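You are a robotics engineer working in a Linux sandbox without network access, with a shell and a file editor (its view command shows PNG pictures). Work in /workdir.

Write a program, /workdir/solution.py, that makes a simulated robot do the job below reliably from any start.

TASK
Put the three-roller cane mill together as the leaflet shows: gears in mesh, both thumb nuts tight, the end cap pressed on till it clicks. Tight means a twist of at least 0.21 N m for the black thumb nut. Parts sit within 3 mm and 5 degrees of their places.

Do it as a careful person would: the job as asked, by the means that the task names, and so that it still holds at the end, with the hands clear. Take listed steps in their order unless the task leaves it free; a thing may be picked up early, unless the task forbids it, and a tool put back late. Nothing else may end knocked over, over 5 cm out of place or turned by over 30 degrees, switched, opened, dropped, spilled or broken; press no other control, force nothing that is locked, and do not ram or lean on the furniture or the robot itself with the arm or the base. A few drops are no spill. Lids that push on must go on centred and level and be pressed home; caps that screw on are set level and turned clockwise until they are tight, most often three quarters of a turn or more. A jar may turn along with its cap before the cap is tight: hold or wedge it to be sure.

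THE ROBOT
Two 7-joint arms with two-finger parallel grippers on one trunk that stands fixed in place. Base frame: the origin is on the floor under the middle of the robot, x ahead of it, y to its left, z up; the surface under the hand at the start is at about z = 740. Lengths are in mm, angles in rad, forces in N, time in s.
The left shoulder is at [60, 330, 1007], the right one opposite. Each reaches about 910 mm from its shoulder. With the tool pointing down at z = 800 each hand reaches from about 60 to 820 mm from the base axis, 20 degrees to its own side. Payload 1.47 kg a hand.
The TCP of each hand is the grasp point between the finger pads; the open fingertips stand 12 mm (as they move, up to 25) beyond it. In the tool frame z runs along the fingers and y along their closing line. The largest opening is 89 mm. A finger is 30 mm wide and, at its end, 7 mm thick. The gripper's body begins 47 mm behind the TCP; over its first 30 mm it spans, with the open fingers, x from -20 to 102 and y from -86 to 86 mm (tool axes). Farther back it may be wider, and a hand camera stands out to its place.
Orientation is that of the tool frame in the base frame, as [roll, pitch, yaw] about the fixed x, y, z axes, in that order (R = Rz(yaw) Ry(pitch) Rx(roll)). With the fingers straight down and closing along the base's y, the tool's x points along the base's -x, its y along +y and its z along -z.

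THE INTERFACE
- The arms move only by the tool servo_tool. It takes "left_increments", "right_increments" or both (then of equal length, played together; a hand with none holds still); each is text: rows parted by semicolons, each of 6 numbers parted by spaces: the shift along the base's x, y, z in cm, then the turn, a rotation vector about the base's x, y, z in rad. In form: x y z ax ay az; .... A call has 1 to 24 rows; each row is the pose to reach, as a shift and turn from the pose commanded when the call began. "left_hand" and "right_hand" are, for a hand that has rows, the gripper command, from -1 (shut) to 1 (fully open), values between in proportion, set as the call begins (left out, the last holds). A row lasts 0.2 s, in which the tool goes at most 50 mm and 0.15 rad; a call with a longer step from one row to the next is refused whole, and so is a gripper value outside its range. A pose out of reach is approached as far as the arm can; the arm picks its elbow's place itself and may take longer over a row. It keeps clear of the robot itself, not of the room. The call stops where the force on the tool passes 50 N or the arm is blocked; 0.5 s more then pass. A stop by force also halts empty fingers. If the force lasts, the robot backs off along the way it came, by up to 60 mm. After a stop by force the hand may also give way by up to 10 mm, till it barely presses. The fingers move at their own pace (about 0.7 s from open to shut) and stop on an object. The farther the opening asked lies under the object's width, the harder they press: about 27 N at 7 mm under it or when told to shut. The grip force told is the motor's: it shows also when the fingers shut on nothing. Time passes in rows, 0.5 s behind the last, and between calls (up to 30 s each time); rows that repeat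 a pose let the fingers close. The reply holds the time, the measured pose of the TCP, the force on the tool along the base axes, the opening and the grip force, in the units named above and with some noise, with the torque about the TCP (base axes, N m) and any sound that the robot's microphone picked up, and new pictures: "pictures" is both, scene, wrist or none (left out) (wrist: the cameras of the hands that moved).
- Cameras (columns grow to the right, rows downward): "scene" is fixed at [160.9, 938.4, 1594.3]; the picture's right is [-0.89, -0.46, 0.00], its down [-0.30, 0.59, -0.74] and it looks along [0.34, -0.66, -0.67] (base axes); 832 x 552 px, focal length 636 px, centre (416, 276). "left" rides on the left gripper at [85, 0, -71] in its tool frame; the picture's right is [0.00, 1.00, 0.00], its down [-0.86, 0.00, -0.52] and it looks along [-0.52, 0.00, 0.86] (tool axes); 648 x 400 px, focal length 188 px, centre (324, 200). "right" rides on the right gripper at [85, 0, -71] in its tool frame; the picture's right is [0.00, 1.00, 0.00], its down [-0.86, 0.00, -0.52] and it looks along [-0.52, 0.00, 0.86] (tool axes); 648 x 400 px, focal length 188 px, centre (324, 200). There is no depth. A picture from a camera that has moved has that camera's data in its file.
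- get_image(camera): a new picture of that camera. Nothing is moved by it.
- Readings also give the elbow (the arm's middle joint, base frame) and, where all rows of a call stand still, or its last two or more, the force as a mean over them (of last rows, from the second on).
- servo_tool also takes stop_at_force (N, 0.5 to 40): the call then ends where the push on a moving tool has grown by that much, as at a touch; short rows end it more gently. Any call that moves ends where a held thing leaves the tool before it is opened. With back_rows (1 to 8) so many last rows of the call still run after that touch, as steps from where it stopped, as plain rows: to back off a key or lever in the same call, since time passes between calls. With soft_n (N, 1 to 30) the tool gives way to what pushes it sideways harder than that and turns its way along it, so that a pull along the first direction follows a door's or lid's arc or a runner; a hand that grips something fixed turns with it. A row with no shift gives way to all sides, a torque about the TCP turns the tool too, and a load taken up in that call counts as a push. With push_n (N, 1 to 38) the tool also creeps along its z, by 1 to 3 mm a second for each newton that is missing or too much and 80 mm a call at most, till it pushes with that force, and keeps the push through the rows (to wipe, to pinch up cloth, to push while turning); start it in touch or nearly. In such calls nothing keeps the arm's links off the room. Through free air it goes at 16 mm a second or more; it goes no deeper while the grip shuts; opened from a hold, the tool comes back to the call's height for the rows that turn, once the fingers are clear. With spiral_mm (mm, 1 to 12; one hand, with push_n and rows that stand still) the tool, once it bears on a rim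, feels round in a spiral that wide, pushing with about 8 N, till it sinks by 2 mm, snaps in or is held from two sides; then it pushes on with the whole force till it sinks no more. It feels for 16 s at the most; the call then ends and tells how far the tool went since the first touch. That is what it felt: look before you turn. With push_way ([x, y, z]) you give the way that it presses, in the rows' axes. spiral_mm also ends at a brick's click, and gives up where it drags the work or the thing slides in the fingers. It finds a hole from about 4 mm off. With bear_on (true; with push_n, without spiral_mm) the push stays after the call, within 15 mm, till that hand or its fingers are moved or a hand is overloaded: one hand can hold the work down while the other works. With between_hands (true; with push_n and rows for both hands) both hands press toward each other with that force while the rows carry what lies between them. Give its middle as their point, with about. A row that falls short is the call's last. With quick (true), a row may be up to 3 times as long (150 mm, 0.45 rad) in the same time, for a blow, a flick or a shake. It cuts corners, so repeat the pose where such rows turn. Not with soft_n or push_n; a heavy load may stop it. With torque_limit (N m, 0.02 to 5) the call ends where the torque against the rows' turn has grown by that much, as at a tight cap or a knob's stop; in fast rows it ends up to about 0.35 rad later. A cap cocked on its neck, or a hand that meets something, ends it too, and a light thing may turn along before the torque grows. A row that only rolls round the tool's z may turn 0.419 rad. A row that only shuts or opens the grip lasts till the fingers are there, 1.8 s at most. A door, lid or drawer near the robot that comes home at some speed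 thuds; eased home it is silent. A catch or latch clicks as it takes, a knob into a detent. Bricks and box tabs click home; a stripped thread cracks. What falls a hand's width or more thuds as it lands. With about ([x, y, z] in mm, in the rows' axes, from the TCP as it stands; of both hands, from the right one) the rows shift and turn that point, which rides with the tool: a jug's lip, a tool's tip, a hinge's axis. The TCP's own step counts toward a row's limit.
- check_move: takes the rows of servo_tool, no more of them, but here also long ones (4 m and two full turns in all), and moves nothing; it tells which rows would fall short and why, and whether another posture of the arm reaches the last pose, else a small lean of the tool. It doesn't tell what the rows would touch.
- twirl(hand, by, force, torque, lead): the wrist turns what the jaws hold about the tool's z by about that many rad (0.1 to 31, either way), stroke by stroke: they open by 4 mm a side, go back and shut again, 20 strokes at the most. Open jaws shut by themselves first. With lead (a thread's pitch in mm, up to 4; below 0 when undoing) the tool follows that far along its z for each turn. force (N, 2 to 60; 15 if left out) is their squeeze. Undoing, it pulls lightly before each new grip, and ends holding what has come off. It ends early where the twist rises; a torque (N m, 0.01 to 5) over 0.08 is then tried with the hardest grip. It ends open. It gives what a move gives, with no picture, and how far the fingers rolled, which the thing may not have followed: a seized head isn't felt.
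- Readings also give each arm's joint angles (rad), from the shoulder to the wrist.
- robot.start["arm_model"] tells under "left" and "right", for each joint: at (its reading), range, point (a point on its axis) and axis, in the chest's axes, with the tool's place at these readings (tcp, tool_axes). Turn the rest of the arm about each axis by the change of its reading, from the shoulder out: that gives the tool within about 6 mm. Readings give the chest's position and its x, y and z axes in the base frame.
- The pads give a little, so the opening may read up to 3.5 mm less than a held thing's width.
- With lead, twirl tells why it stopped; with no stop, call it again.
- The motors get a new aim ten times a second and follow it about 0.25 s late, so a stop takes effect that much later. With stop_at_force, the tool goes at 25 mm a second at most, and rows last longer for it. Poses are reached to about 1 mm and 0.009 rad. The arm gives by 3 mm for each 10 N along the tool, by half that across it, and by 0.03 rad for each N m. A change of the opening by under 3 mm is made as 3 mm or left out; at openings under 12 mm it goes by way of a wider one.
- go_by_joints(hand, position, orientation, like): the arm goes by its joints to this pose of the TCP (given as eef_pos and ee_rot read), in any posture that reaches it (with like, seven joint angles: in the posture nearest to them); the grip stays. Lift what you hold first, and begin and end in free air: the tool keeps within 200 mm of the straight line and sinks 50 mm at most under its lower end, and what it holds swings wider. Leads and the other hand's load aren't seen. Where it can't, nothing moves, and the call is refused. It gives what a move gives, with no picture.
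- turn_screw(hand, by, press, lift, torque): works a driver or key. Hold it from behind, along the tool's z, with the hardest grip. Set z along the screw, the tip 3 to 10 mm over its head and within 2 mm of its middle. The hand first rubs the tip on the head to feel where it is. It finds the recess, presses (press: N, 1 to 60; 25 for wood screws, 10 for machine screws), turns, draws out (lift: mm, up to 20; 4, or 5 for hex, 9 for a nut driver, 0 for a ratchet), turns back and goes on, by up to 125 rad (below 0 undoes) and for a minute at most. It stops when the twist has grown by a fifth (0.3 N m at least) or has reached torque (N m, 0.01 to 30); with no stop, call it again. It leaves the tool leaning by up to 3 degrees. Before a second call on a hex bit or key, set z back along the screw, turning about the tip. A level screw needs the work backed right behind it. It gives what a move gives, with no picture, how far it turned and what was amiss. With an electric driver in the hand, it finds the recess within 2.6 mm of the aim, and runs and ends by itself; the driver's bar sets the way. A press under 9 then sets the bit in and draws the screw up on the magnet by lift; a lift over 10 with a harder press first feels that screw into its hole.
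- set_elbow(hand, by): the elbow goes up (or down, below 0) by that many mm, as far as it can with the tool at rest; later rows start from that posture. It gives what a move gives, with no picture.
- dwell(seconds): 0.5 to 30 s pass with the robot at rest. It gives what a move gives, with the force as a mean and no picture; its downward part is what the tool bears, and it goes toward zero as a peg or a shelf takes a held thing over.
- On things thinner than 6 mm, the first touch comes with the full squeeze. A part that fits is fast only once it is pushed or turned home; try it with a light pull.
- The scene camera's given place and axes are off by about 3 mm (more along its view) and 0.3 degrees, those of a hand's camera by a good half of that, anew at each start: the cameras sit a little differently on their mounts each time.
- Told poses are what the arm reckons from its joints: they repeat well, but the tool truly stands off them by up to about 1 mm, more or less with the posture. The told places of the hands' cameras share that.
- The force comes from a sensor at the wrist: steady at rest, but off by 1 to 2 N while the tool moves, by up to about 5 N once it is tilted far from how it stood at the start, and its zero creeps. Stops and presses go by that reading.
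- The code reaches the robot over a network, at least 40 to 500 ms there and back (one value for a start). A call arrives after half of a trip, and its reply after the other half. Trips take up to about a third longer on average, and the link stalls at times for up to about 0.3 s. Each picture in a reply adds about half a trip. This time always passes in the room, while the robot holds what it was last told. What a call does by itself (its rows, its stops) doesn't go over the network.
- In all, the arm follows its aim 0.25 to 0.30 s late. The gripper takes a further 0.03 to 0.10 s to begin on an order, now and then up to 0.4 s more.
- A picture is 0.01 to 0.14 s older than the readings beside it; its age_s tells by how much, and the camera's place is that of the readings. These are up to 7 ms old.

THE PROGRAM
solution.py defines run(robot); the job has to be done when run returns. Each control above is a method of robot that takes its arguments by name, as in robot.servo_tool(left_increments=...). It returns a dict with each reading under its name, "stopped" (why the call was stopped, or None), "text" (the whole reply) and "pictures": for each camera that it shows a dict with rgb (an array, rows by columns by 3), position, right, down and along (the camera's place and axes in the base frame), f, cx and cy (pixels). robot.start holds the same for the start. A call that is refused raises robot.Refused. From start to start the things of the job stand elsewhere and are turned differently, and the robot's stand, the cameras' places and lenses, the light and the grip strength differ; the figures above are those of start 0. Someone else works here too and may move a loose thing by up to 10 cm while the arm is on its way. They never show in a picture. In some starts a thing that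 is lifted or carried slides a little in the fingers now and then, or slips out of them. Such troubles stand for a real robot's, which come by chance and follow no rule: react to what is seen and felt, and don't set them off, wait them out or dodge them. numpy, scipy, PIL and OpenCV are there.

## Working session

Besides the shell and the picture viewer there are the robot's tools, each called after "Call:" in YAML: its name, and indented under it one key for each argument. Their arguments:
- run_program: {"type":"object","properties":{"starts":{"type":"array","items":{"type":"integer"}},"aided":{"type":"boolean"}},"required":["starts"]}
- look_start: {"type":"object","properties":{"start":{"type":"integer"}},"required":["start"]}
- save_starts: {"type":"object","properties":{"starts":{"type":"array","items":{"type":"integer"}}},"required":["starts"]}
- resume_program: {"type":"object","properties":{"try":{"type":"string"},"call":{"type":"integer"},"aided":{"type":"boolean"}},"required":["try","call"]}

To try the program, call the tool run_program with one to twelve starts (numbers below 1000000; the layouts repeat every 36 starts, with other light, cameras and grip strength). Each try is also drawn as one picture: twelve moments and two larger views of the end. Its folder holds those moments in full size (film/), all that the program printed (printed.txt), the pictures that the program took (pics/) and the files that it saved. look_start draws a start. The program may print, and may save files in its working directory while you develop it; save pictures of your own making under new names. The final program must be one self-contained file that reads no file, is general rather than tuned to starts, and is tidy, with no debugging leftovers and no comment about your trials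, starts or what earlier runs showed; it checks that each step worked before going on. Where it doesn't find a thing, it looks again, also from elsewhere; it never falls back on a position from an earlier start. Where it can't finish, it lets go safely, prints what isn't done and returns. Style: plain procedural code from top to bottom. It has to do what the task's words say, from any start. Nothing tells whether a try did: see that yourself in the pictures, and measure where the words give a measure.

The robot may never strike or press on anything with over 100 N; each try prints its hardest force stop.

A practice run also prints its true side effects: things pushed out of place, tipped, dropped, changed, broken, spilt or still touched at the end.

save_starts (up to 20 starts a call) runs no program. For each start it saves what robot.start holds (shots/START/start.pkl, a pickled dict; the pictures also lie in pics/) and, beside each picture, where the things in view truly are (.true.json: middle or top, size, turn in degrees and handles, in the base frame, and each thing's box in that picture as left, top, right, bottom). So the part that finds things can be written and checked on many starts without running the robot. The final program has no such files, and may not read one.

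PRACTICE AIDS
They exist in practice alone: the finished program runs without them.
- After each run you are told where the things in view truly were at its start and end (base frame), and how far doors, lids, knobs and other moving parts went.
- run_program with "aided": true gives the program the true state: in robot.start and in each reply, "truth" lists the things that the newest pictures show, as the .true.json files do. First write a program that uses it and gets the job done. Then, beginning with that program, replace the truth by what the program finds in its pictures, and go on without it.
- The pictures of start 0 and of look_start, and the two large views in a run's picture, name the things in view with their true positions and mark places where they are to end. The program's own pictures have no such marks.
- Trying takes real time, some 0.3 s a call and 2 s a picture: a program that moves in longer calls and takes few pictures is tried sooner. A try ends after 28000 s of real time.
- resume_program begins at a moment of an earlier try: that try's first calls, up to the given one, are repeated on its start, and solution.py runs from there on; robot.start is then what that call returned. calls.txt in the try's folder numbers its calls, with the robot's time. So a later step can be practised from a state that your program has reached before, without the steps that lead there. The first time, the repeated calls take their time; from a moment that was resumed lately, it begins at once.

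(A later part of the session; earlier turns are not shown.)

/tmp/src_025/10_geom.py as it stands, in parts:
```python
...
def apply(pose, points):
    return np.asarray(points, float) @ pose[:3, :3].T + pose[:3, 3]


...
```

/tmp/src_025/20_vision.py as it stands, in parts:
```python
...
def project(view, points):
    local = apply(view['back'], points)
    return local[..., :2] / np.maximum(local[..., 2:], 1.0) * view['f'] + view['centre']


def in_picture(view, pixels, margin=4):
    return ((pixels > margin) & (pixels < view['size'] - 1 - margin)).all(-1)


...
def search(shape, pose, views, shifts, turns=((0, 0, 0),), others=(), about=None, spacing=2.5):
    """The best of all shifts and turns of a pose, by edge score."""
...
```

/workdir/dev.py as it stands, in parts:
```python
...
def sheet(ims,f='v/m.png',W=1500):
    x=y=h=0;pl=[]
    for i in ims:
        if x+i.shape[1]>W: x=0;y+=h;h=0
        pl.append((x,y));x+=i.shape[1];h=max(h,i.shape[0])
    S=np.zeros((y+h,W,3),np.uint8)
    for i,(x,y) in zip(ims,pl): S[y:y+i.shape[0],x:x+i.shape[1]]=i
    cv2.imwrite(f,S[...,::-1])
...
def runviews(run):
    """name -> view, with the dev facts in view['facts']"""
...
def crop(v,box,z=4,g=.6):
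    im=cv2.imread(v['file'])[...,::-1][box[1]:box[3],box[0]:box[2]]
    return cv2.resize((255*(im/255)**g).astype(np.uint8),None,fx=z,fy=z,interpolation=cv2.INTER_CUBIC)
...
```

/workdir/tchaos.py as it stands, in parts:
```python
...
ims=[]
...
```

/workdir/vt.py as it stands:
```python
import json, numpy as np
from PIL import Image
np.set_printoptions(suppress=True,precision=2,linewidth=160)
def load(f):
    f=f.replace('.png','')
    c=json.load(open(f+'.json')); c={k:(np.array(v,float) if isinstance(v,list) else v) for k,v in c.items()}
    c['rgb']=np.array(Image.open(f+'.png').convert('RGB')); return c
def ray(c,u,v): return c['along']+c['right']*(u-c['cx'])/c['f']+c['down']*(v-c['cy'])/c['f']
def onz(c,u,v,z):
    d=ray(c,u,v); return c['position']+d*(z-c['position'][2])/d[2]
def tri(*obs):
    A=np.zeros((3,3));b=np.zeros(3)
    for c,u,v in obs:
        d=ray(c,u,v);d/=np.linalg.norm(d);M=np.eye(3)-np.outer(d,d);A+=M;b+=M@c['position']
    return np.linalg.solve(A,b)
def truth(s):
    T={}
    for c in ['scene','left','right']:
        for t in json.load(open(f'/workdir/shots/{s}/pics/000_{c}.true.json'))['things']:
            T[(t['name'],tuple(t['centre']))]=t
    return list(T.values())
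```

Call:
run_program:
  starts: [59,60,61,63,66,67,68,69,71,53,65,38]
  aided: true

```text
start 59: the program ran to its end; ended at 1206 s after 452 calls; force stops 0; side effects: none; picture: runs/026_start59/film.png
truly, at the start (base frame, mm): red mill bed middle [543.0, 277.0, 798.0], turned -90.0 degrees; pale short roller middle [743.0, 544.0, 799.0], turned -5.0 degrees; brass bush middle [384.0, 533.0, 751.0], turned -73.0 degrees; yellow gear middle [659.0, 334.0, 746.0], turned 34.0 degrees; dark long roller middle [455.0, 534.0, 810.0], turned 2.0 degrees; brass bush middle [459.0, 613.0, 751.0], turned 147.0 degrees; yellow gear middle [744.0, -86.0, 746.0], turned -99.0 degrees; pale short roller middle [686.0, 618.0, 799.0], turned -115.0 degrees; brass bush middle [436.0, 476.0, 751.0], turned 172.0 degrees; yellow gear middle [641.0, -231.0, 746.0], turned -69.0 degrees; aluminium pillar middle [639.0, 209.0, 777.0], turned 171.0 degrees; aluminium pillar middle [775.0, 646.0, 777.0], turned -12.0 degrees; red bridge plate middle [329.0, 108.0, 747.0], turned 98.0 degrees; mill crank middle [536.0, 28.0, 767.0], turned -128.0 degrees; black thumb nut middle [430.0, 169.0, 747.0], turned 6.0 degrees; black thumb nut middle [504.0, -119.0, 747.0], turned -97.0 degrees
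truly, at the end (base frame, mm): red mill bed middle [543.0, 277.0, 798.0], turned -90.0 degrees; pale short roller middle [543.0, 326.0, 816.0], turned -75.0 degrees; brass bush middle [543.0, 327.0, 846.0], turned -105.0 degrees; yellow gear middle [543.0, 327.0, 863.0], turned 105.0 degrees; dark long roller middle [542.0, 277.0, 827.0], turned 2.0 degrees; yellow gear middle [543.0, 277.0, 863.0], turned -89.0 degrees; pale short roller middle [542.0, 229.0, 815.0], turned 105.0 degrees; yellow gear middle [542.0, 229.0, 863.0], turned -77.0 degrees; aluminium pillar middle [543.0, 159.0, 797.0], turned 170.0 degrees; aluminium pillar middle [542.0, 396.0, 797.0], turned -101.0 degrees; red bridge plate middle [542.0, 278.0, 841.0], turned 90.0 degrees; mill crank middle [544.0, 218.0, 897.0], turned -88.0 degrees; black thumb nut middle [543.0, 159.0, 855.0], turned 91.0 degrees; black thumb nut middle [542.0, 395.0, 855.0], turned 22.0 degrees; green end cap middle [542.0, 277.0, 897.0], turned -17.0 degrees; wooden roller holder middle [610.0, 550.0, 749.0], turned -90.0 degrees
The mill is together.

start 60: the program ran to its end; ended at 1202 s after 410 calls; force stops 0; side effects: none; picture: runs/026_start60/film.png
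truly, at the start (base frame, mm): red mill bed middle [603.0, 78.0, 798.0], turned -85.0 degrees; pale short roller middle [805.0, 373.0, 799.0], turned 20.0 degrees; brass bush middle [397.0, 84.0, 751.0], turned 52.0 degrees; yellow gear middle [676.0, -315.0, 746.0], turned -103.0 degrees; dark long roller middle [758.0, 174.0, 810.0], turned 68.0 degrees; brass bush middle [495.0, 83.0, 751.0], turned 28.0 degrees; yellow gear middle [706.0, -214.0, 746.0], turned -168.0 degrees; pale short roller middle [744.0, 499.0, 799.0], turned 23.0 degrees; brass bush middle [574.0, 522.0, 751.0], turned 4.0 degrees; yellow gear middle [488.0, -312.0, 746.0], turned -113.0 degrees; aluminium pillar middle [568.0, 300.0, 777.0], turned 107.0 degrees; aluminium pillar middle [559.0, 419.0, 777.0], turned 166.0 degrees; red bridge plate middle [411.0, 341.0, 747.0], turned -87.0 degrees; mill crank middle [535.0, -154.0, 771.0], turned -63.0 degrees; black thumb nut middle [423.0, -177.0, 747.0], turned -8.0 degrees; black thumb nut middle [407.0, -96.0, 747.0], turned -170.0 degrees
truly, at the end (base frame, mm): red mill bed middle [603.0, 78.0, 798.0], turned -85.0 degrees; pale short roller middle [599.0, 126.0, 815.0], turned -71.0 degrees; yellow gear middle [603.0, 77.0, 863.0], turned 4.0 degrees; dark long roller middle [603.0, 78.0, 827.0], turned 95.0 degrees; yellow gear middle [607.0, 30.0, 863.0], turned -69.0 degrees; pale short roller middle [607.0, 31.0, 815.0], turned -69.0 degrees; brass bush middle [607.0, 31.0, 846.0], turned -39.0 degrees; yellow gear middle [599.0, 126.0, 863.0], turned -158.0 degrees; aluminium pillar middle [614.0, -39.0, 797.0], turned 126.0 degrees; red bridge plate middle [604.0, 78.0, 841.0], turned -85.0 degrees; mill crank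 middle [608.0, 18.0, 897.0], turned -85.0 degrees; black thumb nut middle [592.0, 196.0, 855.0], turned 1.0 degrees; black thumb nut middle [614.0, -39.0, 855.0], turned -94.0 degrees; green end cap middle [603.0, 77.0, 897.0], turned 44.0 degrees; wooden roller holder middle [660.0, 400.0, 749.0], turned -90.0 degrees
The mill is together.

start 61: the program ran to its end; ended at 1152 s after 408 calls; force stops 0; side effects: none; picture: runs/026_start61/film.png
truly, at the start (base frame, mm): red mill bed middle [532.0, 228.0, 798.0], turned -91.0 degrees; pale short roller middle [409.0, 449.0, 799.0], turned -87.0 degrees; brass bush middle [476.0, 506.0, 751.0], turned -119.0 degrees; yellow gear middle [643.0, 72.0, 746.0], turned -121.0 degrees; dark long roller middle [382.0, 522.0, 810.0], turned 141.0 degrees; brass bush middle [452.0, 685.0, 751.0], turned -93.0 degrees; yellow gear middle [383.0, 9.0, 746.0], turned -96.0 degrees; pale short roller middle [524.0, 711.0, 799.0], turned -163.0 degrees; brass bush middle [439.0, 228.0, 751.0], turned -70.0 degrees; yellow gear middle [533.0, -11.0, 746.0], turned 170.0 degrees; aluminium pillar middle [445.0, 584.0, 777.0], turned -83.0 degrees; aluminium pillar middle [689.0, 516.0, 777.0], turned -178.0 degrees; red bridge plate middle [359.0, 238.0, 747.0], turned -92.0 degrees; mill crank middle [674.0, -83.0, 767.0], turned -6.0 degrees; black thumb nut middle [713.0, 152.0, 747.0], turned -19.0 degrees; black thumb nut middle [635.0, 364.0, 747.0], turned 35.0 degrees
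truly, at the end (base frame, mm): red mill bed middle [532.0, 228.0, 798.0], turned -91.0 degrees; pale short roller middle [533.0, 276.0, 815.0], turned -76.0 degrees; yellow gear middle [533.0, 276.0, 863.0], turned -166.0 degrees; dark long roller middle [532.0, 228.0, 827.0], turned 88.0 degrees; brass bush middle [531.0, 180.0, 846.0], turned -138.0 degrees; yellow gear middle [532.0, 180.0, 863.0], turned 14.0 degrees; pale short roller middle [531.0, 180.0, 815.0], turned -166.0 degrees; brass bush middle [533.0, 276.0, 846.0], turned -12.0 degrees; yellow gear middle [531.0, 228.0, 863.0], turned -91.0 degrees; aluminium pillar middle [530.0, 111.0, 797.0], turned -129.0 degrees; aluminium pillar middle [533.0, 346.0, 797.0], turned -148.0 degrees; red bridge plate middle [532.0, 229.0, 841.0], turned -91.0 degrees; mill crank middle [529.0, 169.0, 897.0], turned -91.0 degrees; black thumb nut middle [534.0, 346.0, 855.0], turned 105.0 degrees; black thumb nut middle [530.0, 110.0, 855.0], turned 63.0 degrees; green end cap middle [531.0, 228.0, 897.0], turned 131.0 degrees
The mill is together.

start 63: the program ran to its end; ended at 1304 s after 486 calls; force stops 0; side effects: none; picture: runs/026_start63/film.png
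truly, at the start (base frame, mm): red mill bed middle [583.0, 143.0, 798.0], turned -92.0 degrees; pale short roller middle [468.0, 360.0, 799.0], turned 90.0 degrees; brass bush middle [482.0, 496.0, 751.0], turned -175.0 degrees; yellow gear middle [625.0, -182.0, 746.0], turned -169.0 degrees; dark long roller middle [505.0, 429.0, 810.0], turned 26.0 degrees; brass bush middle [522.0, 584.0, 751.0], turned -5.0 degrees; yellow gear middle [640.0, -51.0, 746.0], turned -117.0 degrees; pale short roller middle [683.0, 268.0, 799.0], turned 104.0 degrees; brass bush middle [413.0, 278.0, 751.0], turned 139.0 degrees; yellow gear middle [740.0, -228.0, 746.0], turned 45.0 degrees; aluminium pillar middle [748.0, 372.0, 777.0], turned -96.0 degrees; aluminium pillar middle [401.0, 194.0, 777.0], turned 104.0 degrees; red bridge plate middle [474.0, 140.0, 747.0], turned -91.0 degrees; mill crank middle [458.0, -76.0, 767.0], turned 38.0 degrees; black thumb nut middle [711.0, 64.0, 747.0], turned -158.0 degrees; black thumb nut middle [405.0, 29.0, 747.0], turned 14.0 degrees
truly, at the end (base frame, mm): red mill bed middle [583.0, 144.0, 798.0], turned -92.0 degrees; pale short roller middle [585.0, 192.0, 815.0], turned 102.0 degrees; brass bush middle [582.0, 96.0, 846.0], turned 169.0 degrees; yellow gear middle [583.0, 144.0, 863.0], turned -92.0 degrees; dark long roller middle [583.0, 144.0, 827.0], turned -2.0 degrees; yellow gear middle [584.0, 191.0, 863.0], turned -167.0 degrees; pale short roller middle [581.0, 96.0, 816.0], turned 102.0 degrees; yellow gear middle [582.0, 97.0, 863.0], turned 103.0 degrees; aluminium pillar middle [578.0, 26.0, 797.0], turned 117.0 degrees; red bridge plate middle [584.0, 144.0, 841.0], turned -92.0 degrees; mill crank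 middle [581.0, 85.0, 897.0], turned -92.0 degrees; black thumb nut middle [587.0, 261.0, 855.0], turned -106.0 degrees; black thumb nut middle [578.0, 26.0, 855.0], turned 103.0 degrees; green end cap middle [583.0, 143.0, 897.0], turned -10.0 degrees
Trying again: the pillar is not where it was
Trying again: the gear is not where it was
The mill is together.

start 66: the program ran to its end; ended at 1438 s after 534 calls; force stops 0; side effects: none; picture: runs/026_start66/film.png
truly, at the start (base frame, mm): red mill bed middle [530.0, 131.0, 798.0], turned 165.0 degrees; pale short roller middle [316.0, 489.0, 799.0], turned 64.0 degrees; brass bush middle [694.0, 462.0, 751.0], turned -62.0 degrees; yellow gear middle [662.0, -136.0, 746.0], turned 12.0 degrees; dark long roller middle [630.0, 300.0, 810.0], turned -176.0 degrees; brass bush middle [405.0, 501.0, 751.0], turned -29.0 degrees; yellow gear middle [534.0, -349.0, 746.0], turned -151.0 degrees; pale short roller middle [654.0, 385.0, 799.0], turned 77.0 degrees; brass bush middle [320.0, 561.0, 751.0], turned -126.0 degrees; yellow gear middle [346.0, -73.0, 746.0], turned 57.0 degrees; aluminium pillar middle [463.0, 536.0, 777.0], turned -107.0 degrees; aluminium pillar middle [507.0, 655.0, 777.0], turned -36.0 degrees; red bridge plate middle [319.0, 280.0, 747.0], turned -79.0 degrees; mill crank middle [498.0, -89.0, 767.0], turned -7.0 degrees; black thumb nut middle [741.0, -192.0, 747.0], turned 86.0 degrees; black thumb nut middle [285.0, 66.0, 747.0], turned 150.0 degrees
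truly, at the end (base frame, mm): red mill bed middle [530.0, 131.0, 798.0], turned 165.0 degrees; pale short roller middle [336.0, 189.0, 777.0], turned 62.0 degrees; brass bush middle [694.0, 462.0, 751.0], turned -62.0 degrees; yellow gear middle [662.0, -136.0, 746.0], turned 12.0 degrees; dark long roller middle [530.0, 131.0, 826.0], turned 153.0 degrees; brass bush middle [405.0, 501.0, 751.0], turned -29.0 degrees; yellow gear middle [534.0, -349.0, 746.0], turned -151.0 degrees; pale short roller middle [576.0, 119.0, 815.0], turned 103.0 degrees; brass bush middle [320.0, 561.0, 751.0], turned -126.0 degrees; yellow gear middle [346.0, -73.0, 746.0], turned 57.0 degrees; aluminium pillar middle [463.0, 536.0, 777.0], turned -107.0 degrees; aluminium pillar middle [507.0, 655.0, 777.0], turned -36.0 degrees; red bridge plate middle [319.0, 280.0, 747.0], turned -79.0 degrees; mill crank middle [498.0, -89.0, 767.0], turned -7.0 degrees; black thumb nut middle [741.0, -192.0, 747.0], turned 86.0 degrees; black thumb nut middle [285.0, 66.0, 747.0], turned 150.0 degrees
Trying again: the pale roller slipped out of the fingers
Trying again: no pale roller is found
Trying again: no pale roller is found
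Trying again: no pale roller is found
Trying again: no pale roller is found
Trying again: no pale roller is found
Trying again: no pale roller is found
Trying again: no pale roller is found
Trying again: no pale roller is found
Trying again: no pale roller is found
Trying again: no pale roller is found
Trying again: no pale roller is found
Trying again: no pale roller is found
Trying again: no pale roller is found
Trying again: no pale roller is found
Trying again: no pale roller is found
Not done: a pale roller is not fitted; a pillar is not fitted; a pillar is not fitted; a plate is not fitted; a bush is not fitted; a bush is not fitted; a bush is not fitted; a nut is not fitted; a nut is not fitted; a gear is not fitted; a gear is not fitted; a gear is not fitted; a crank is not fitted; a cap is not fitted.

start 67: the program ran to its end; ended at 1648 s after 602 calls; force stops 0; side effects: none; picture: runs/026_start67/film.png
truly, at the start (base frame, mm): red mill bed middle [590.0, 250.0, 798.0], turned -90.0 degrees; pale short roller middle [777.0, 729.0, 763.0], turned 153.0 degrees; brass bush middle [381.0, 530.0, 751.0], turned -72.0 degrees; yellow gear middle [762.0, 145.0, 746.0], turned 113.0 degrees; dark long roller middle [566.0, 576.0, 810.0], turned 26.0 degrees; brass bush middle [790.0, 320.0, 751.0], turned 141.0 degrees; yellow gear middle [688.0, -41.0, 746.0], turned 98.0 degrees; pale short roller middle [508.0, 452.0, 799.0], turned -50.0 degrees; brass bush middle [418.0, 661.0, 751.0], turned -68.0 degrees; yellow gear middle [642.0, 47.0, 746.0], turned 114.0 degrees; aluminium pillar middle [391.0, 228.0, 777.0], turned 26.0 degrees; aluminium pillar middle [441.0, 507.0, 777.0], turned -177.0 degrees; red bridge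 plate middle [465.0, 250.0, 747.0], turned -90.0 degrees; mill crank middle [482.0, -40.0, 771.0], turned -66.0 degrees; black thumb nut middle [390.0, 132.0, 747.0], turned -117.0 degrees; black thumb nut middle [628.0, -173.0, 747.0], turned 74.0 degrees
truly, at the end (base frame, mm): red mill bed middle [590.0, 250.0, 798.0], turned -90.0 degrees; pale short roller middle [591.0, 299.0, 816.0], turned 15.0 degrees; brass bush middle [591.0, 202.0, 846.0], turned -121.0 degrees; yellow gear middle [591.0, 201.0, 863.0], turned 15.0 degrees; dark long roller middle [591.0, 250.0, 827.0], turned 0.0 degrees; brass bush middle [591.0, 298.0, 846.0], turned 98.0 degrees; yellow gear middle [591.0, 250.0, 863.0], turned 90.0 degrees; pale short roller middle [591.0, 202.0, 816.0], turned -75.0 degrees; brass bush middle [591.0, 250.0, 846.0], turned -129.0 degrees; yellow gear middle [591.0, 299.0, 863.0], turned -165.0 degrees; aluminium pillar middle [590.0, 132.0, 797.0], turned 28.0 degrees; aluminium pillar middle [590.0, 368.0, 797.0], turned 153.0 degrees; red bridge plate middle [591.0, 250.0, 841.0], turned -90.0 degrees; mill crank middle [591.0, 190.0, 897.0], turned -90.0 degrees; black thumb nut middle [590.0, 132.0, 855.0], turned -33.0 degrees; black thumb nut middle [590.0, 368.0, 855.0], turned -166.0 degrees
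Trying again: the plate has shifted in the fingers
Trying again: the plate slipped out of the fingers
Trying again: the bush slipped out of the fingers
Trying again: the cap slipped out of the fingers
The mill is together.

start 68: the program ran to its end; ended at 1618 s after 575 calls; force stops 0; side effects: none; picture: runs/026_start68/film.png
truly, at the start (base frame, mm): red mill bed middle [529.0, 265.0, 798.0], turned -96.0 degrees; pale short roller middle [511.0, 701.0, 799.0], turned 175.0 degrees; brass bush middle [341.0, 268.0, 751.0], turned 142.0 degrees; yellow gear middle [660.0, 210.0, 746.0], turned 61.0 degrees; dark long roller middle [409.0, 530.0, 810.0], turned -156.0 degrees; brass bush middle [390.0, 458.0, 751.0], turned 161.0 degrees; yellow gear middle [583.0, -207.0, 746.0], turned -81.0 degrees; pale short roller middle [721.0, 570.0, 799.0], turned -16.0 degrees; brass bush middle [466.0, 642.0, 751.0], turned 81.0 degrees; yellow gear middle [381.0, 88.0, 746.0], turned 132.0 degrees; aluminium pillar middle [715.0, 369.0, 777.0], turned -165.0 degrees; aluminium pillar middle [540.0, 456.0, 777.0], turned -47.0 degrees; red bridge plate middle [418.0, 279.0, 747.0], turned -95.0 degrees; mill crank middle [518.0, -37.0, 771.0], turned -111.0 degrees; black thumb nut middle [690.0, 101.0, 747.0], turned 99.0 degrees; black thumb nut middle [685.0, -39.0, 747.0], turned -67.0 degrees
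truly, at the end (base frame, mm): red mill bed middle [529.0, 265.0, 798.0], turned -96.0 degrees; pale short roller middle [534.0, 313.0, 815.0], turned -171.0 degrees; yellow gear middle [526.0, 216.0, 863.0], turned 9.0 degrees; dark long roller middle [530.0, 265.0, 827.0], turned 174.0 degrees; brass bush middle [525.0, 216.0, 846.0], turned 157.0 degrees; yellow gear middle [530.0, 264.0, 863.0], turned -95.0 degrees; pale short roller middle [525.0, 216.0, 816.0], turned -82.0 degrees; yellow gear middle [534.0, 313.0, 863.0], turned 100.0 degrees; aluminium pillar middle [518.0, 147.0, 797.0], turned -82.0 degrees; red bridge plate middle [530.0, 265.0, 841.0], turned -96.0 degrees; mill crank middle [524.0, 206.0, 897.0], turned -96.0 degrees; black thumb nut middle [518.0, 147.0, 855.0], turned -179.0 degrees; black thumb nut middle [541.0, 382.0, 855.0], turned 46.0 degrees; green end cap middle [530.0, 264.0, 897.0], turned -89.0 degrees; wooden roller holder middle [610.0, 550.0, 749.0], turned -90.0 degrees
Trying again: the pale roller slipped out of the fingers
Trying again: the pillar slipped out of the fingers
Trying again: the gear slipped out of the fingers
Trying again: the gear slipped out of the fingers
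The mill is together.

start 69: the program ran to its end; ended at 1247 s after 429 calls; force stops 0; side effects: none; picture: runs/026_start69/film.png
truly, at the start (base frame, mm): red mill bed middle [581.0, 293.0, 798.0], turned -92.0 degrees; pale short roller middle [465.0, 595.0, 799.0], turned -110.0 degrees; brass bush middle [680.0, 370.0, 751.0], turned -79.0 degrees; yellow gear middle [721.0, 149.0, 746.0], turned 24.0 degrees; dark long roller middle [566.0, 514.0, 810.0], turned 71.0 degrees; brass bush middle [594.0, 772.0, 751.0], turned -104.0 degrees; yellow gear middle [697.0, -122.0, 746.0], turned -14.0 degrees; pale short roller middle [382.0, 393.0, 799.0], turned -8.0 degrees; brass bush middle [539.0, 659.0, 751.0], turned 51.0 degrees; yellow gear middle [570.0, -138.0, 746.0], turned 31.0 degrees; aluminium pillar middle [555.0, 587.0, 777.0], turned -137.0 degrees; aluminium pillar middle [433.0, 527.0, 777.0], turned 43.0 degrees; red bridge plate middle [453.0, 306.0, 747.0], turned -93.0 degrees; mill crank middle [396.0, 77.0, 767.0], turned -95.0 degrees; black thumb nut middle [479.0, 93.0, 747.0], turned 28.0 degrees; black thumb nut middle [565.0, 63.0, 747.0], turned 139.0 degrees
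truly, at the end (base frame, mm): red mill bed middle [581.0, 293.0, 798.0], turned -92.0 degrees; pale short roller middle [580.0, 245.0, 815.0], turned -166.0 degrees; brass bush middle [582.0, 341.0, 846.0], turned -137.0 degrees; yellow gear middle [582.0, 341.0, 863.0], turned 104.0 degrees; dark long roller middle [581.0, 293.0, 827.0], turned -1.0 degrees; brass bush middle [581.0, 293.0, 846.0], turned -137.0 degrees; yellow gear middle [581.0, 292.0, 863.0], turned -1.0 degrees; pale short roller middle [582.0, 341.0, 815.0], turned 13.0 degrees; brass bush middle [580.0, 245.0, 846.0], turned 31.0 degrees; yellow gear middle [580.0, 245.0, 863.0], turned 14.0 degrees; aluminium pillar middle [577.0, 176.0, 797.0], turned -168.0 degrees; aluminium pillar middle [584.0, 411.0, 797.0], turned -15.0 degrees; red bridge plate middle [581.0, 294.0, 841.0], turned -92.0 degrees; mill crank middle [580.0, 233.0, 897.0], turned -91.0 degrees; black thumb nut middle [577.0, 175.0, 855.0], turned 117.0 degrees; black thumb nut middle [584.0, 411.0, 855.0], turned -130.0 degrees
Trying again: the pillar slipped out of the fingers
The mill is together.

start 71: the program ran to its end; ended at 1166 s after 429 calls; force stops 0; side effects: none; picture: runs/026_start71/film.png
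truly, at the start (base frame, mm): red mill bed middle [589.0, 206.0, 798.0], turned -92.0 degrees; pale short roller middle [432.0, 443.0, 799.0], turned -105.0 degrees; brass bush middle [562.0, 437.0, 751.0], turned -16.0 degrees; yellow gear middle [404.0, 27.0, 746.0], turned 116.0 degrees; dark long roller middle [542.0, 554.0, 810.0], turned 43.0 degrees; brass bush middle [724.0, 462.0, 751.0], turned 170.0 degrees; yellow gear middle [767.0, -29.0, 746.0], turned -68.0 degrees; pale short roller middle [760.0, 167.0, 799.0], turned 86.0 degrees; brass bush middle [736.0, 254.0, 751.0], turned -150.0 degrees; yellow gear middle [757.0, -179.0, 746.0], turned -82.0 degrees; aluminium pillar middle [677.0, 257.0, 777.0], turned -163.0 degrees; aluminium pillar middle [498.0, 421.0, 777.0], turned 50.0 degrees; red bridge plate middle [435.0, 254.0, 747.0], turned -73.0 degrees; mill crank middle [621.0, -83.0, 767.0], turned 89.0 degrees; black thumb nut middle [494.0, -21.0, 747.0], turned -91.0 degrees; black thumb nut middle [428.0, -102.0, 747.0], turned -102.0 degrees
truly, at the end (base frame, mm): red mill bed middle [589.0, 206.0, 798.0], turned -92.0 degrees; pale short roller middle [588.0, 158.0, 815.0], turned -167.0 degrees; yellow gear middle [592.0, 254.0, 863.0], turned 102.0 degrees; dark long roller middle [589.0, 206.0, 827.0], turned -2.0 degrees; yellow gear middle [588.0, 206.0, 863.0], turned -92.0 degrees; pale short roller middle [592.0, 254.0, 815.0], turned 103.0 degrees; yellow gear middle [588.0, 158.0, 863.0], turned -167.0 degrees; aluminium pillar middle [594.0, 324.0, 797.0], turned -179.0 degrees; aluminium pillar middle [585.0, 88.0, 797.0], turned 18.0 degrees; red bridge plate middle [590.0, 206.0, 841.0], turned -92.0 degrees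; mill crank middle [586.0, 147.0, 898.0], turned -92.0 degrees; black thumb nut middle [585.0, 88.0, 855.0], turned -19.0 degrees; green end cap middle [588.0, 206.0, 897.0], turned 21.0 degrees; wooden roller holder middle [660.0, 500.0, 749.0], turned -90.0 degrees
The mill is together.

start 53: the program ran to its end; ended at 1336 s after 467 calls; force stops 0; side effects: none; picture: runs/026_start53/film.png
truly, at the start (base frame, mm): red mill bed middle [568.0, 264.0, 798.0], turned -84.0 degrees; pale short roller middle [539.0, 675.0, 799.0], turned 94.0 degrees; brass bush middle [776.0, 545.0, 751.0], turned 36.0 degrees; yellow gear middle [751.0, 61.0, 746.0], turned 80.0 degrees; dark long roller middle [719.0, 335.0, 810.0], turned -128.0 degrees; brass bush middle [734.0, 407.0, 751.0], turned 107.0 degrees; yellow gear middle [745.0, 154.0, 746.0], turned -18.0 degrees; pale short roller middle [563.0, 492.0, 799.0], turned -26.0 degrees; brass bush middle [385.0, 562.0, 751.0], turned -105.0 degrees; yellow gear middle [703.0, -58.0, 746.0], turned -125.0 degrees; aluminium pillar middle [475.0, 582.0, 777.0], turned -7.0 degrees; aluminium pillar middle [464.0, 665.0, 777.0], turned -28.0 degrees; red bridge plate middle [440.0, 314.0, 747.0], turned -99.0 degrees; mill crank middle [513.0, 41.0, 767.0], turned -6.0 degrees; black thumb nut middle [681.0, 258.0, 747.0], turned -151.0 degrees; black thumb nut middle [673.0, 122.0, 747.0], turned 152.0 degrees
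truly, at the end (base frame, mm): red mill bed middle [568.0, 264.0, 798.0], turned -84.0 degrees; pale short roller middle [563.0, 313.0, 815.0], turned 21.0 degrees; yellow gear middle [573.0, 217.0, 863.0], turned 111.0 degrees; dark long roller middle [568.0, 264.0, 827.0], turned -174.0 degrees; yellow gear middle [563.0, 312.0, 863.0], turned -69.0 degrees; pale short roller middle [573.0, 217.0, 815.0], turned -67.0 degrees; yellow gear middle [568.0, 264.0, 863.0], turned -84.0 degrees; aluminium pillar middle [555.0, 381.0, 797.0], turned -41.0 degrees; aluminium pillar middle [580.0, 147.0, 797.0], turned -67.0 degrees; red bridge plate middle [568.0, 264.0, 841.0], turned -84.0 degrees; mill crank middle [574.0, 205.0, 897.0], turned -84.0 degrees; black thumb nut middle [581.0, 147.0, 855.0], turned -114.0 degrees; black thumb nut middle [555.0, 382.0, 855.0], turned -143.0 degrees; green end cap middle [568.0, 264.0, 897.0], turned -98.0 degrees; wooden roller holder middle [660.0, 600.0, 749.0], turned -90.0 degrees
Trying again: the bush slipped out of the fingers
The mill is together.

start 65: the program ran to its end; ended at 1478 s after 566 calls; force stops 0; side effects: none; picture: runs/026_start65/film.png
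truly, at the start (base frame, mm): red mill bed middle [631.0, 216.0, 798.0], turned -89.0 degrees; pale short roller middle [625.0, 655.0, 799.0], turned 86.0 degrees; brass bush middle [770.0, 227.0, 751.0], turned -9.0 degrees; yellow gear middle [557.0, -191.0, 746.0], turned 161.0 degrees; dark long roller middle [770.0, 446.0, 810.0], turned -160.0 degrees; brass bush middle [520.0, 613.0, 751.0], turned -156.0 degrees; yellow gear middle [709.0, -77.0, 746.0], turned 6.0 degrees; pale short roller middle [594.0, 530.0, 799.0], turned 141.0 degrees; brass bush middle [823.0, 572.0, 751.0], turned 150.0 degrees; yellow gear middle [761.0, -196.0, 746.0], turned 102.0 degrees; aluminium pillar middle [447.0, 316.0, 777.0], turned 121.0 degrees; aluminium pillar middle [454.0, 550.0, 777.0], turned 61.0 degrees; red bridge plate middle [540.0, 288.0, 747.0], turned -90.0 degrees; mill crank middle [555.0, 28.0, 767.0], turned 8.0 degrees; black thumb nut middle [736.0, 90.0, 747.0], turned -31.0 degrees; black thumb nut middle [652.0, -177.0, 747.0], turned 1.0 degrees
truly, at the end (base frame, mm): red mill bed middle [631.0, 216.0, 798.0], turned -89.0 degrees; pale short roller middle [632.0, 168.0, 815.0], turned 16.0 degrees; yellow gear middle [631.0, 264.0, 863.0], turned -164.0 degrees; dark long roller middle [631.0, 216.0, 827.0], turned -179.0 degrees; yellow gear middle [631.0, 216.0, 863.0], turned 1.0 degrees; pale short roller middle [631.0, 264.0, 815.0], turned 106.0 degrees; yellow gear middle [632.0, 168.0, 863.0], turned 106.0 degrees; aluminium pillar middle [633.0, 99.0, 797.0], turned 17.0 degrees; red bridge plate middle [631.0, 216.0, 841.0], turned -89.0 degrees; mill crank middle [633.0, 156.0, 897.0], turned -89.0 degrees; black thumb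 nut middle [633.0, 98.0, 855.0], turned 1.0 degrees; green end cap middle [631.0, 215.0, 897.0], turned 156.0 degrees; wooden roller holder middle [710.0, 550.0, 749.0], turned -90.0 degrees
Trying again: the left hand finds no hold on the plate
Trying again: the gear slipped out of the fingers
The mill is together.

start 38: the program ran to its end; ended at 1449 s after 495 calls; force stops 0; side effects: none; picture: runs/026_start38/film.png
truly, at the start (base frame, mm): red mill bed middle [599.0, 206.0, 798.0], turned -92.0 degrees; pale short roller middle [427.0, 458.0, 799.0], turned -106.0 degrees; brass bush middle [708.0, 654.0, 751.0], turned 127.0 degrees; yellow gear middle [723.0, 231.0, 746.0], turned -161.0 degrees; dark long roller middle [571.0, 470.0, 763.0], turned -89.0 degrees; brass bush middle [530.0, 437.0, 751.0], turned 63.0 degrees; yellow gear middle [747.0, 9.0, 746.0], turned 45.0 degrees; pale short roller middle [544.0, 515.0, 799.0], turned 116.0 degrees; brass bush middle [426.0, 380.0, 751.0], turned -92.0 degrees; yellow gear middle [799.0, -216.0, 746.0], turned -159.0 degrees; aluminium pillar middle [499.0, 244.0, 777.0], turned 57.0 degrees; aluminium pillar middle [390.0, 267.0, 777.0], turned -22.0 degrees; red bridge plate middle [403.0, 40.0, 747.0], turned -81.0 degrees; mill crank middle [496.0, 73.0, 767.0], turned 75.0 degrees; black thumb nut middle [694.0, 133.0, 747.0], turned 79.0 degrees; black thumb nut middle [715.0, -91.0, 747.0], turned -104.0 degrees
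truly, at the end (base frame, mm): red mill bed middle [599.0, 206.0, 798.0], turned -92.0 degrees; pale short roller middle [598.0, 158.0, 815.0], turned -167.0 degrees; brass bush middle [600.0, 254.0, 846.0], turned 4.0 degrees; yellow gear middle [601.0, 253.0, 863.0], turned -77.0 degrees; dark long roller middle [599.0, 205.0, 827.0], turned 88.0 degrees; brass bush middle [598.0, 157.0, 846.0], turned 46.0 degrees; yellow gear middle [598.0, 157.0, 863.0], turned 13.0 degrees; pale short roller middle [601.0, 254.0, 815.0], turned 103.0 degrees; brass bush middle [599.0, 205.0, 846.0], turned -107.0 degrees; yellow gear middle [600.0, 204.0, 863.0], turned 178.0 degrees; aluminium pillar middle [596.0, 88.0, 797.0], turned 40.0 degrees; aluminium pillar middle [603.0, 324.0, 797.0], turned -9.0 degrees; red bridge plate middle [599.0, 206.0, 841.0], turned -92.0 degrees; mill crank middle [598.0, 145.0, 897.0], turned -92.0 degrees; black thumb nut middle [602.0, 324.0, 855.0], turned 148.0 degrees; black thumb nut middle [595.0, 88.0, 855.0], turned -55.0 degrees
Trying again: the nut is not where it was
The mill is together.
```

```bash
cd /workdir; ./lg 026_start66 'STEP|held|SEATED|TROUBLE|find|resurvey|SURVEY|heights' 200 | sed -n 22,75p; ls runs/026_start66 | head -30 | tr '\n' ' '; ls runs/026_start66/film
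```

```text
  39.3 #13 travel left heights [320,290,261,233,207]
  68.8 #21 held fresh dark roller change [1.24,0.42,0.04] [0.17,0.42,0.0] share 0.60 edges 0.60
  70.2 #22 travel left heights [132,132,132,132]
  74.1 #24 held  dark roller change [-0.44,0.1,-11.24] [-0.01,0.37,-0.0] share 0.75 edges 0.64
  74.1 #24 travel left heights [154,168,170]
  77.4 #26 held  dark roller change [-0.56,0.16,-10.82] [-0.03,1.11,-0.0] share 0.61 edges 0.57
  83.9 #31 SEATED dark roller [-0.05,-0.12,-0.51] 0.00 like 0.54
  83.9 #31 travel left heights [196,199]
  86.7 #33 SEATED dark roller [-0.17,0.2,-0.59] 0.00 like 0.48
  86.7 #33 STEP pale roller -48 cost 6.20 left 0.00 <654.4 384.3 740.5|0.0 0.0 0.0>
  86.7 #33 travel left heights [203,206,203,195]
  98.2 #40 held fresh pale roller change [0.47,0.21,0.03] [-0.01,0.54,-0.0] share 0.49 edges 0.46
  99.5 #41 travel left heights [132,132,132,132,132,153,211]
 106.8 #44 held  pale roller change [0.22,0.08,-10.7] [0.5,0.33,-0.0] share 0.57 edges 0.51
 106.8 #44 travel left heights [267,299,285]
 115.5 #47 held  pale roller change [-0.69,0.27,-8.47] [0.25,0.57,0.0] share 0.73 edges 0.63
 123.6 #53 SEATED pale roller [0.18,-0.29,1.91] -0.00 like 0.52
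 123.6 #53 travel left heights [180,195]
 126.4 #55 SEATED pale roller [-0.41,-0.04,0.97] 0.00 like 0.51
 126.4 #55 STEP pale roller 48 cost 6.32 left 0.00 <315.8 488.8 739.7|0.0 0.0 0.0>
 126.4 #55 travel left heights [182,201,211,213,206,192]
 138.5 #62 held fresh pale roller change [0.44,0.02,0.06] [0.16,0.65,0.0] share 0.67 edges 0.60
 139.9 #63 travel left heights [132,132,145,145,132,132,132,192,248]
 148.4 #65 TROUBLE the pale roller slipped out of the fingers
 149.6 #66 travel left heights [249,266,283,300,316]
 153.9 #67 travel right heights [327,325,323,322,321,320]
 158.6 #69 travel right heights [320,321,321,323,324,326]
 163.4 #70 travel left heights [327,324,322,321,320,320]
 168.3 #72 travel left heights [320,319,319,320,320]
 172.3 #74 travel left heights [320,320,320,320]
 176.0 #76 resurvey plate 0.70
 176.0 #76 resurvey leaflet 0.66
 176.0 #76 resurvey rack 0.73
 176.0 #76 resurvey block 0.65
 176.0 #76 resurvey crank 0.54
 176.0 #76 resurvey gear 0.56
 176.0 #76 resurvey gear 0.53
 176.0 #76 resurvey gear 0.49
 176.0 #76 resurvey bush 0.82
 176.0 #76 resurvey bush 0.78
 176.0 #76 resurvey bush 0.75
 176.0 #76 resurvey nut 0.79
 176.0 #76 resurvey nut 0.54
 176.0 #76 resurvey cap 0.83
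 176.0 #76 resurvey pillar 0.66
 176.0 #76 resurvey pillar 0.53
 176.0 #76 find pale roller [((0.12),[379.0,121.0,762.0],1),((0.11),[360.0,219.0,762.0],1),((0.11),[376.0,183.0,740.0],0),((0.1),[294.0,152.0,762.0],1),((0.09),[370.0,213.0,740.0],0)]
 176.0 #76 SURVEY lacks ['pale roller']
 176.0 #76 travel left heights [320,323,326]
 182.4 #77 travel right heights [327,314,298,279,257]
 186.7 #79 travel right heights [240,259,264,254]
 190.5 #81 travel right heights [240,241,241,241]
 194.2 #83 travel right heights [240,256,272,286,299,310,321]
 199.7 #84 travel left heights [327,315,302,287,272,257,240]
calls.txt film film.png fit_015_left_pick.jpg fit_018_left_pick.jpg fit_021_left_held.jpg fit_024_left_held.jpg fit_024_left_mill.jpg fit_026_left_held.jpg fit_026_left_mill.jpg fit_031_left_seated.jpg fit_033_left_seated.jpg fit_035_left_pick.jpg fit_037_left_pick.jpg fit_040_left_held.jpg fit_044_left_held.jpg fit_044_left_mill.jpg fit_047_left_held.jpg fit_047_left_mill.jpg fit_053_left_seated.jpg fit_055_left_seated.jpg fit_057_left_pick.jpg fit_059_left_pick.jpg fit_062_left_held.jpg fit_074_left_mill.jpg fit_088_left_mill.jpg fit_106_left_mill.jpg fit_113_right_mill.jpg fit_130_right_mill.jpg fit_140_right_mill.jpg 00_0s.png
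01_39s.png
02_93s.png
03_159s.png
04_236s.png
05_334s.png
06_463s.png
07_654s.png
08_861s.png
09_1066s.png
10_1246s.png
11_1438s.png
```

View /workdir/runs/026_start66/film.png

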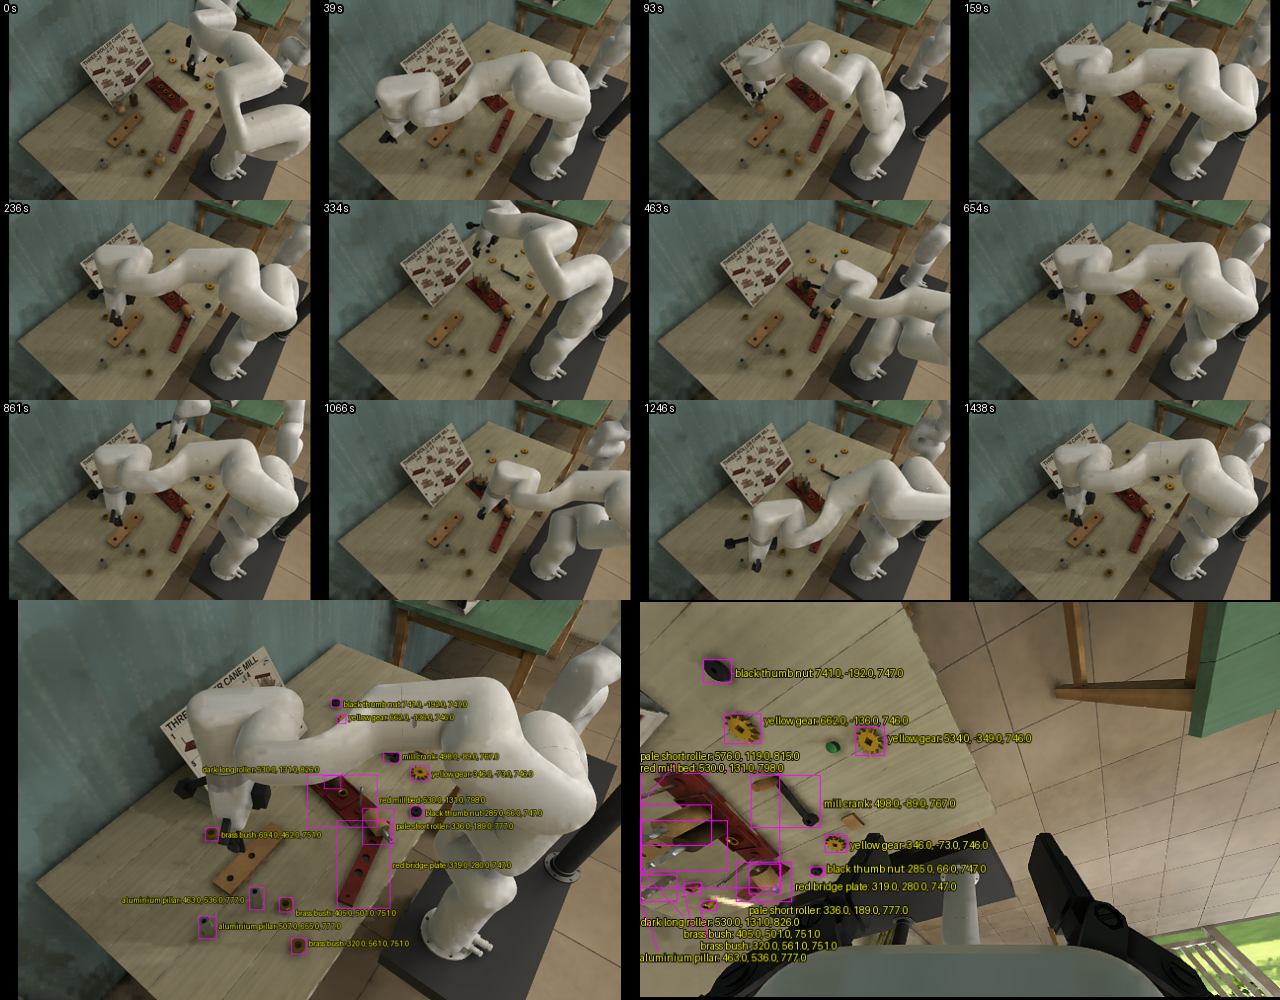

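```bash
cd /workdir && grep -h "TROUBLE" runs/0{17,18,19,20,21,22,23,24,25,26}_*/log.txt | sed 's/.*TROUBLE //' | sort | uniq -c | sort -rn | head -40; ls -d runs/0{17,18,19,20,21,22,23,24,25,26}_* | wc -l; cat > t.py <<'E'
from dev import *
V=runviews('026_start66'); ims=[]
c=np.array([336,189,777.])
for k in sorted(V):
    if 66<k<100:
        v=V[k]; p=project(v,c)
        if in_picture(v,p,15) and norm(v['eye']-c)<480:
            r=int(90*v['f']/norm(v['eye']-c)); p=p.astype(int); ims.append(crop(v,(max(p[0]-r,0),max(p[1]-r,0),p[0]+r,p[1]+r),150/r,.8)); print(k,v['eye'].round())
sheet(ims)
print([u for u in V[88]['facts']['truth'] if 'pale' in u['name']])
E
./py t.py; cat tchaos.py | head -40; head -c 1500 chaos_data.py
```

```text
     16 the dark roller can be neither taken nor slid
     15 no pale roller is found
     11 the gear slipped out of the fingers
     10 the fingers met something beside the plate
      8 no crank is found that a hand can take
      7 the crank slipped out of the fingers
      7 the bush slipped out of the fingers
      4 the fingers missed the bush
      3 the pillar is not where it was
      3 the left arm was stopped on its way
      3 the crank is not where it was
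      2 the pillar slipped out of the fingers
      2 the pale roller slipped out of the fingers
      2 the pale roller does not go in
      2 the nut slipped out of the fingers
      2 the nut is not where it was
      2 the gear is not where it was
      2 the dark roller slipped out of the fingers
      2 the bush is not where it was
      1 the plate slipped out of the fingers
      1 the plate is not where it was
      1 the plate has shifted in the fingers
      1 the pale roller is not where it was
      1 the left hand finds no hold on the plate
      1 the left arm fell short
      1 the cap slipped out of the fingers
      1 no crank is found
59
72 [ 581.  131. 1152.]
83 [ 672.   17. 1070.]
86 [ 387.   39. 1072.]
88 [ 672.  184. 1071.]
90 [ 401.  349. 1073.]
[{'name': 'pale short roller', 'centre': [336.0, 189.0, 777.0], 'size': [46.0, 46.0, 119.0], 'yaw': 62.0, 'tilt': 90, 'foot_top_z': [750.0, 804.0]}, {'name': 'pale short roller', 'centre': [576.0, 119.0, 815.0], 'size': [46.0, 46.0, 119.0], 'yaw': 103.0, 'tilt': 0, 'foot_top_z': [756.0, 875.0]}]
from dev import *
import dev
ims=[]
for s in [int(a) for a in sys.argv[1:]]:
    V=runviews(f'016_start{s}'); ks=sorted(V)[-4:]; views=[V[k] for k in ks]
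    THINGS[:]=[t for t in views[0]['facts']['things'] if 'fake' not in t] if 'things' in views[0]['facts'] else []
    n=len(THINGS); dev._LOG.clear(); t0=time.time()
    T={}
    for f in sorted(glob.glob(f'runs/016_start{s}/truth_*.pkl'))[-4:]:
        for t in pickle.load(open(f,'rb')): T[(t['name'],*np.round(np.array(t['centre'])/10))]=t
    for k in SHAPES:
        if lacking(k): find(k,views)
    print(s,'%.0fs'%(time.time()-t0),'MISSING',[(k,lacking(k)) for k in SHAPES if lacking(k)])
    for l in dev._LOG: print('   ',l[15:230])
    for t in THINGS[n:]:
        sh=SHAPES[t['kind']]; c=apply(t['pose'],sh['middle']); U=[u for u in T.values() if KIND.get(u['name'])==t['kind']]
        u=min(U,key=lambda u:norm(u['centre']-c)) if U else None
        print('  ',t['kind'],'%.2f'%t['score'],'lean %.0f'%np.degrees(lean_of(t['pose'])),u and (u['tilt'],(c-u['centre']).round()))
        ims.append(draw(best_views(sh,t['pose'],views,[],1)[0],[(sh,t['pose'])],3,14))
    print('   truth', [(KIND.get(u['name']),u['centre'],u['tilt']) for u in T.values() if u['tilt']>3])
sheet(ims,'v/m%s.png'%sys.argv[1])
from dev import *
import re
def drops(run):
    V=runviews(run); out=[]
    for l in open(f'runs/{run}/log.txt'):
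        m=re.search(r'#(\d+) DROP (\w+) \S+ \S+ (\[.*?\]) (\[.*\])',l)
        if m:
            n=int(m.group(1)); T=eval(m.group(4)); ks=[k for k in sorted(V) if k>n][:2]
            out.append(dict(kind=m.group(2),spot=np.array(eval(m.group(3))),truth=T[0] if T else None,first=V[n],views=[V[k] for k in ks] if T else [],run=run))
    return V,outgrep: runs/023_*/log.txt: No such file or directory
grep: runs/024_*/log.txt: No such file or directory
```

View /workdir/v/m.png

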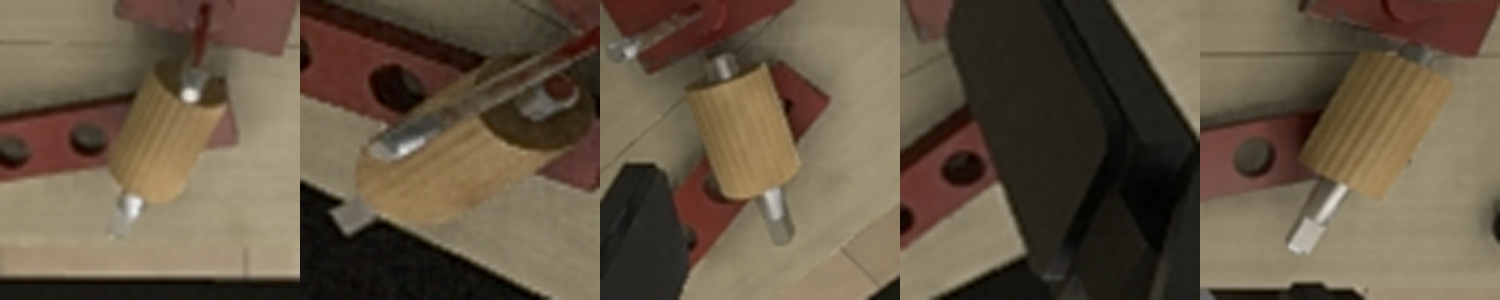

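```bash
cd /workdir && cat > t.py <<'E'
from dev import *
import re
for f in sorted(glob.glob('runs/02[0-6]*/log.txt')):
    L=open(f).read().split('\n'); t0=None
    for i,l in enumerate(L):
        if 'held fresh' in l: t0=float(l.split()[0]); i0=i
        if 'TROUBLE' in l and 'slipped' in l:
            m=re.search(r'<(\S+) (\S+) (\S+)\|',L[i-1]); p=np.array([float(x) for x in m.groups()])
            st=sorted(glob.glob(f[:-7]+'state_*.pkl'))[1]; T=pickle.load(open(st,'rb'))[0]; bed=[t for t in T if t['kind']=='bed'][0]['pose']
            k=re.search(r'the (.*) slipped',l)[1]
            nxt=next((x for x in L[i:] if 'STEP '+k in x),''); m=re.search(r'<(\S+) (\S+) (\S+)\|(\S+) (\S+)',nxt)
            fd=next((x for x in L[i:] if 'find '+k in x),''); m=re.search(r'\[(\d\S+), (\S+), (\S+)\], (\d)',fd)
            q=np.array([float(x) for x in m.groups()]) if m else np.zeros(4)
            print(f[5:16],k,'dt %.1f'%(float(l.split()[0])-t0),'bed frame',apply(inv(bed),p).round(),'landed',apply(inv(bed),q[:3]).round()[:2],q[3],'moved %.0f'%norm(q[:2]-p[:2]), 'aiming'*any(' mill ' in x for x in L[i0:i]))
E
./py t.py
```

```text
021_start1/ bush dt 7.7 bed frame [-147.  164.   53.] landed [-164.  208.] 0.0 moved 47 
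021_start10 bush dt 4.4 bed frame [194. 334.  52.] landed [204. 349.] 0.0 moved 18 
021_start10 bush dt 4.2 bed frame [317. 223.  53.] landed [364. 231.] 0.0 moved 48 
021_start10 nut dt 6.1 bed frame [-133.  151.   43.] landed [-164.  172.] 0.0 moved 38 
021_start10 gear dt 2.4 bed frame [-433. -150.   35.] landed [-431. -148.] 0.0 moved 3 
021_start10 gear dt 4.9 bed frame [-346.  -42.   37.] landed [-368.  -77.] 0.0 moved 41 
022_start1/ gear dt 7.9 bed frame [ -18. -109.  121.] landed [ -13. -135.] 0.0 moved 27 
022_start20 bush dt 5.3 bed frame [427.  44.  64.] landed [462.  24.] 0.0 moved 40 
022_start20 gear dt 3.2 bed frame [   7. -147.   36.] landed [   6. -148.] 0.0 moved 2 
022_start20 crank dt 5.1 bed frame [-253.   57.   43.] landed [-262.   37.] 0.0 moved 22 
025_start36 nut dt 4.1 bed frame [-254.   81.   48.] landed [-297.   70.] 0.0 moved 44 
025_start36 gear dt 5.3 bed frame [-279.   61.   43.] landed [-263.    6.] 0.0 moved 57 
025_start52 bush dt 4.9 bed frame [ 51.  87. 125.] landed [50. 90.] 1.0 moved 3 
025_start53 gear dt 12.2 bed frame [229.   3.  90.] landed [226.   3.] 0.0 moved 2 
025_start55 crank dt 13.1 bed frame [-168. -116.   54.] landed [-172. -165.] 0.0 moved 49 
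025_start65 gear dt 3.8 bed frame [-358.  126.   44.] landed [-392.   93.] 0.0 moved 47 
025_start65 crank dt 9.2 bed frame [-110.  119.   45.] landed [-151.  135.] 0.0 moved 44 
026_start53 bush dt 4.4 bed frame [ 103. -143.   52.] landed [ 117. -168.] 0.0 moved 28 
026_start65 gear dt 5.1 bed frame [ 42. 120.  66.] landed [ 13. 131.] 0.0 moved 31 
026_start66 pale roller dt 9.9 bed frame [135.  -0. 248.] landed [144.  47.] 1.0 moved 48 
026_start67 plate dt 18.9 bed frame [-85.  63. 179.] landed [-87. 120.] 0.0 moved 57 
026_start67 bush dt 4.6 bed frame [203. 186.  52.] landed [243. 198.] 0.0 moved 42 
026_start67 cap dt 7.0 bed frame [-214.  -18.   85.] landed [-213.  -22.] 0.0 moved 4 
026_start68 pale roller dt 11.9 bed frame [ 34.  23. 281.] landed [-12. 135.] 1.0 moved 121 
026_start68 pillar dt 3.8 bed frame [  81. -181.  105.] landed [ 124. -184.] 0.0 moved 43 
026_start68 gear dt 4.4 bed frame [  -0. -112.   97.] landed [ -23. -129.] 0.0 moved 28 
026_start68 gear dt 3.9 bed frame [ -18. -122.   75.] landed [ -22. -130.] 0.0 moved 9 
026_start69 pillar dt 3.9 bed frame [225. 136. 106.] landed [231. 149.] 0.0 moved 15 
```

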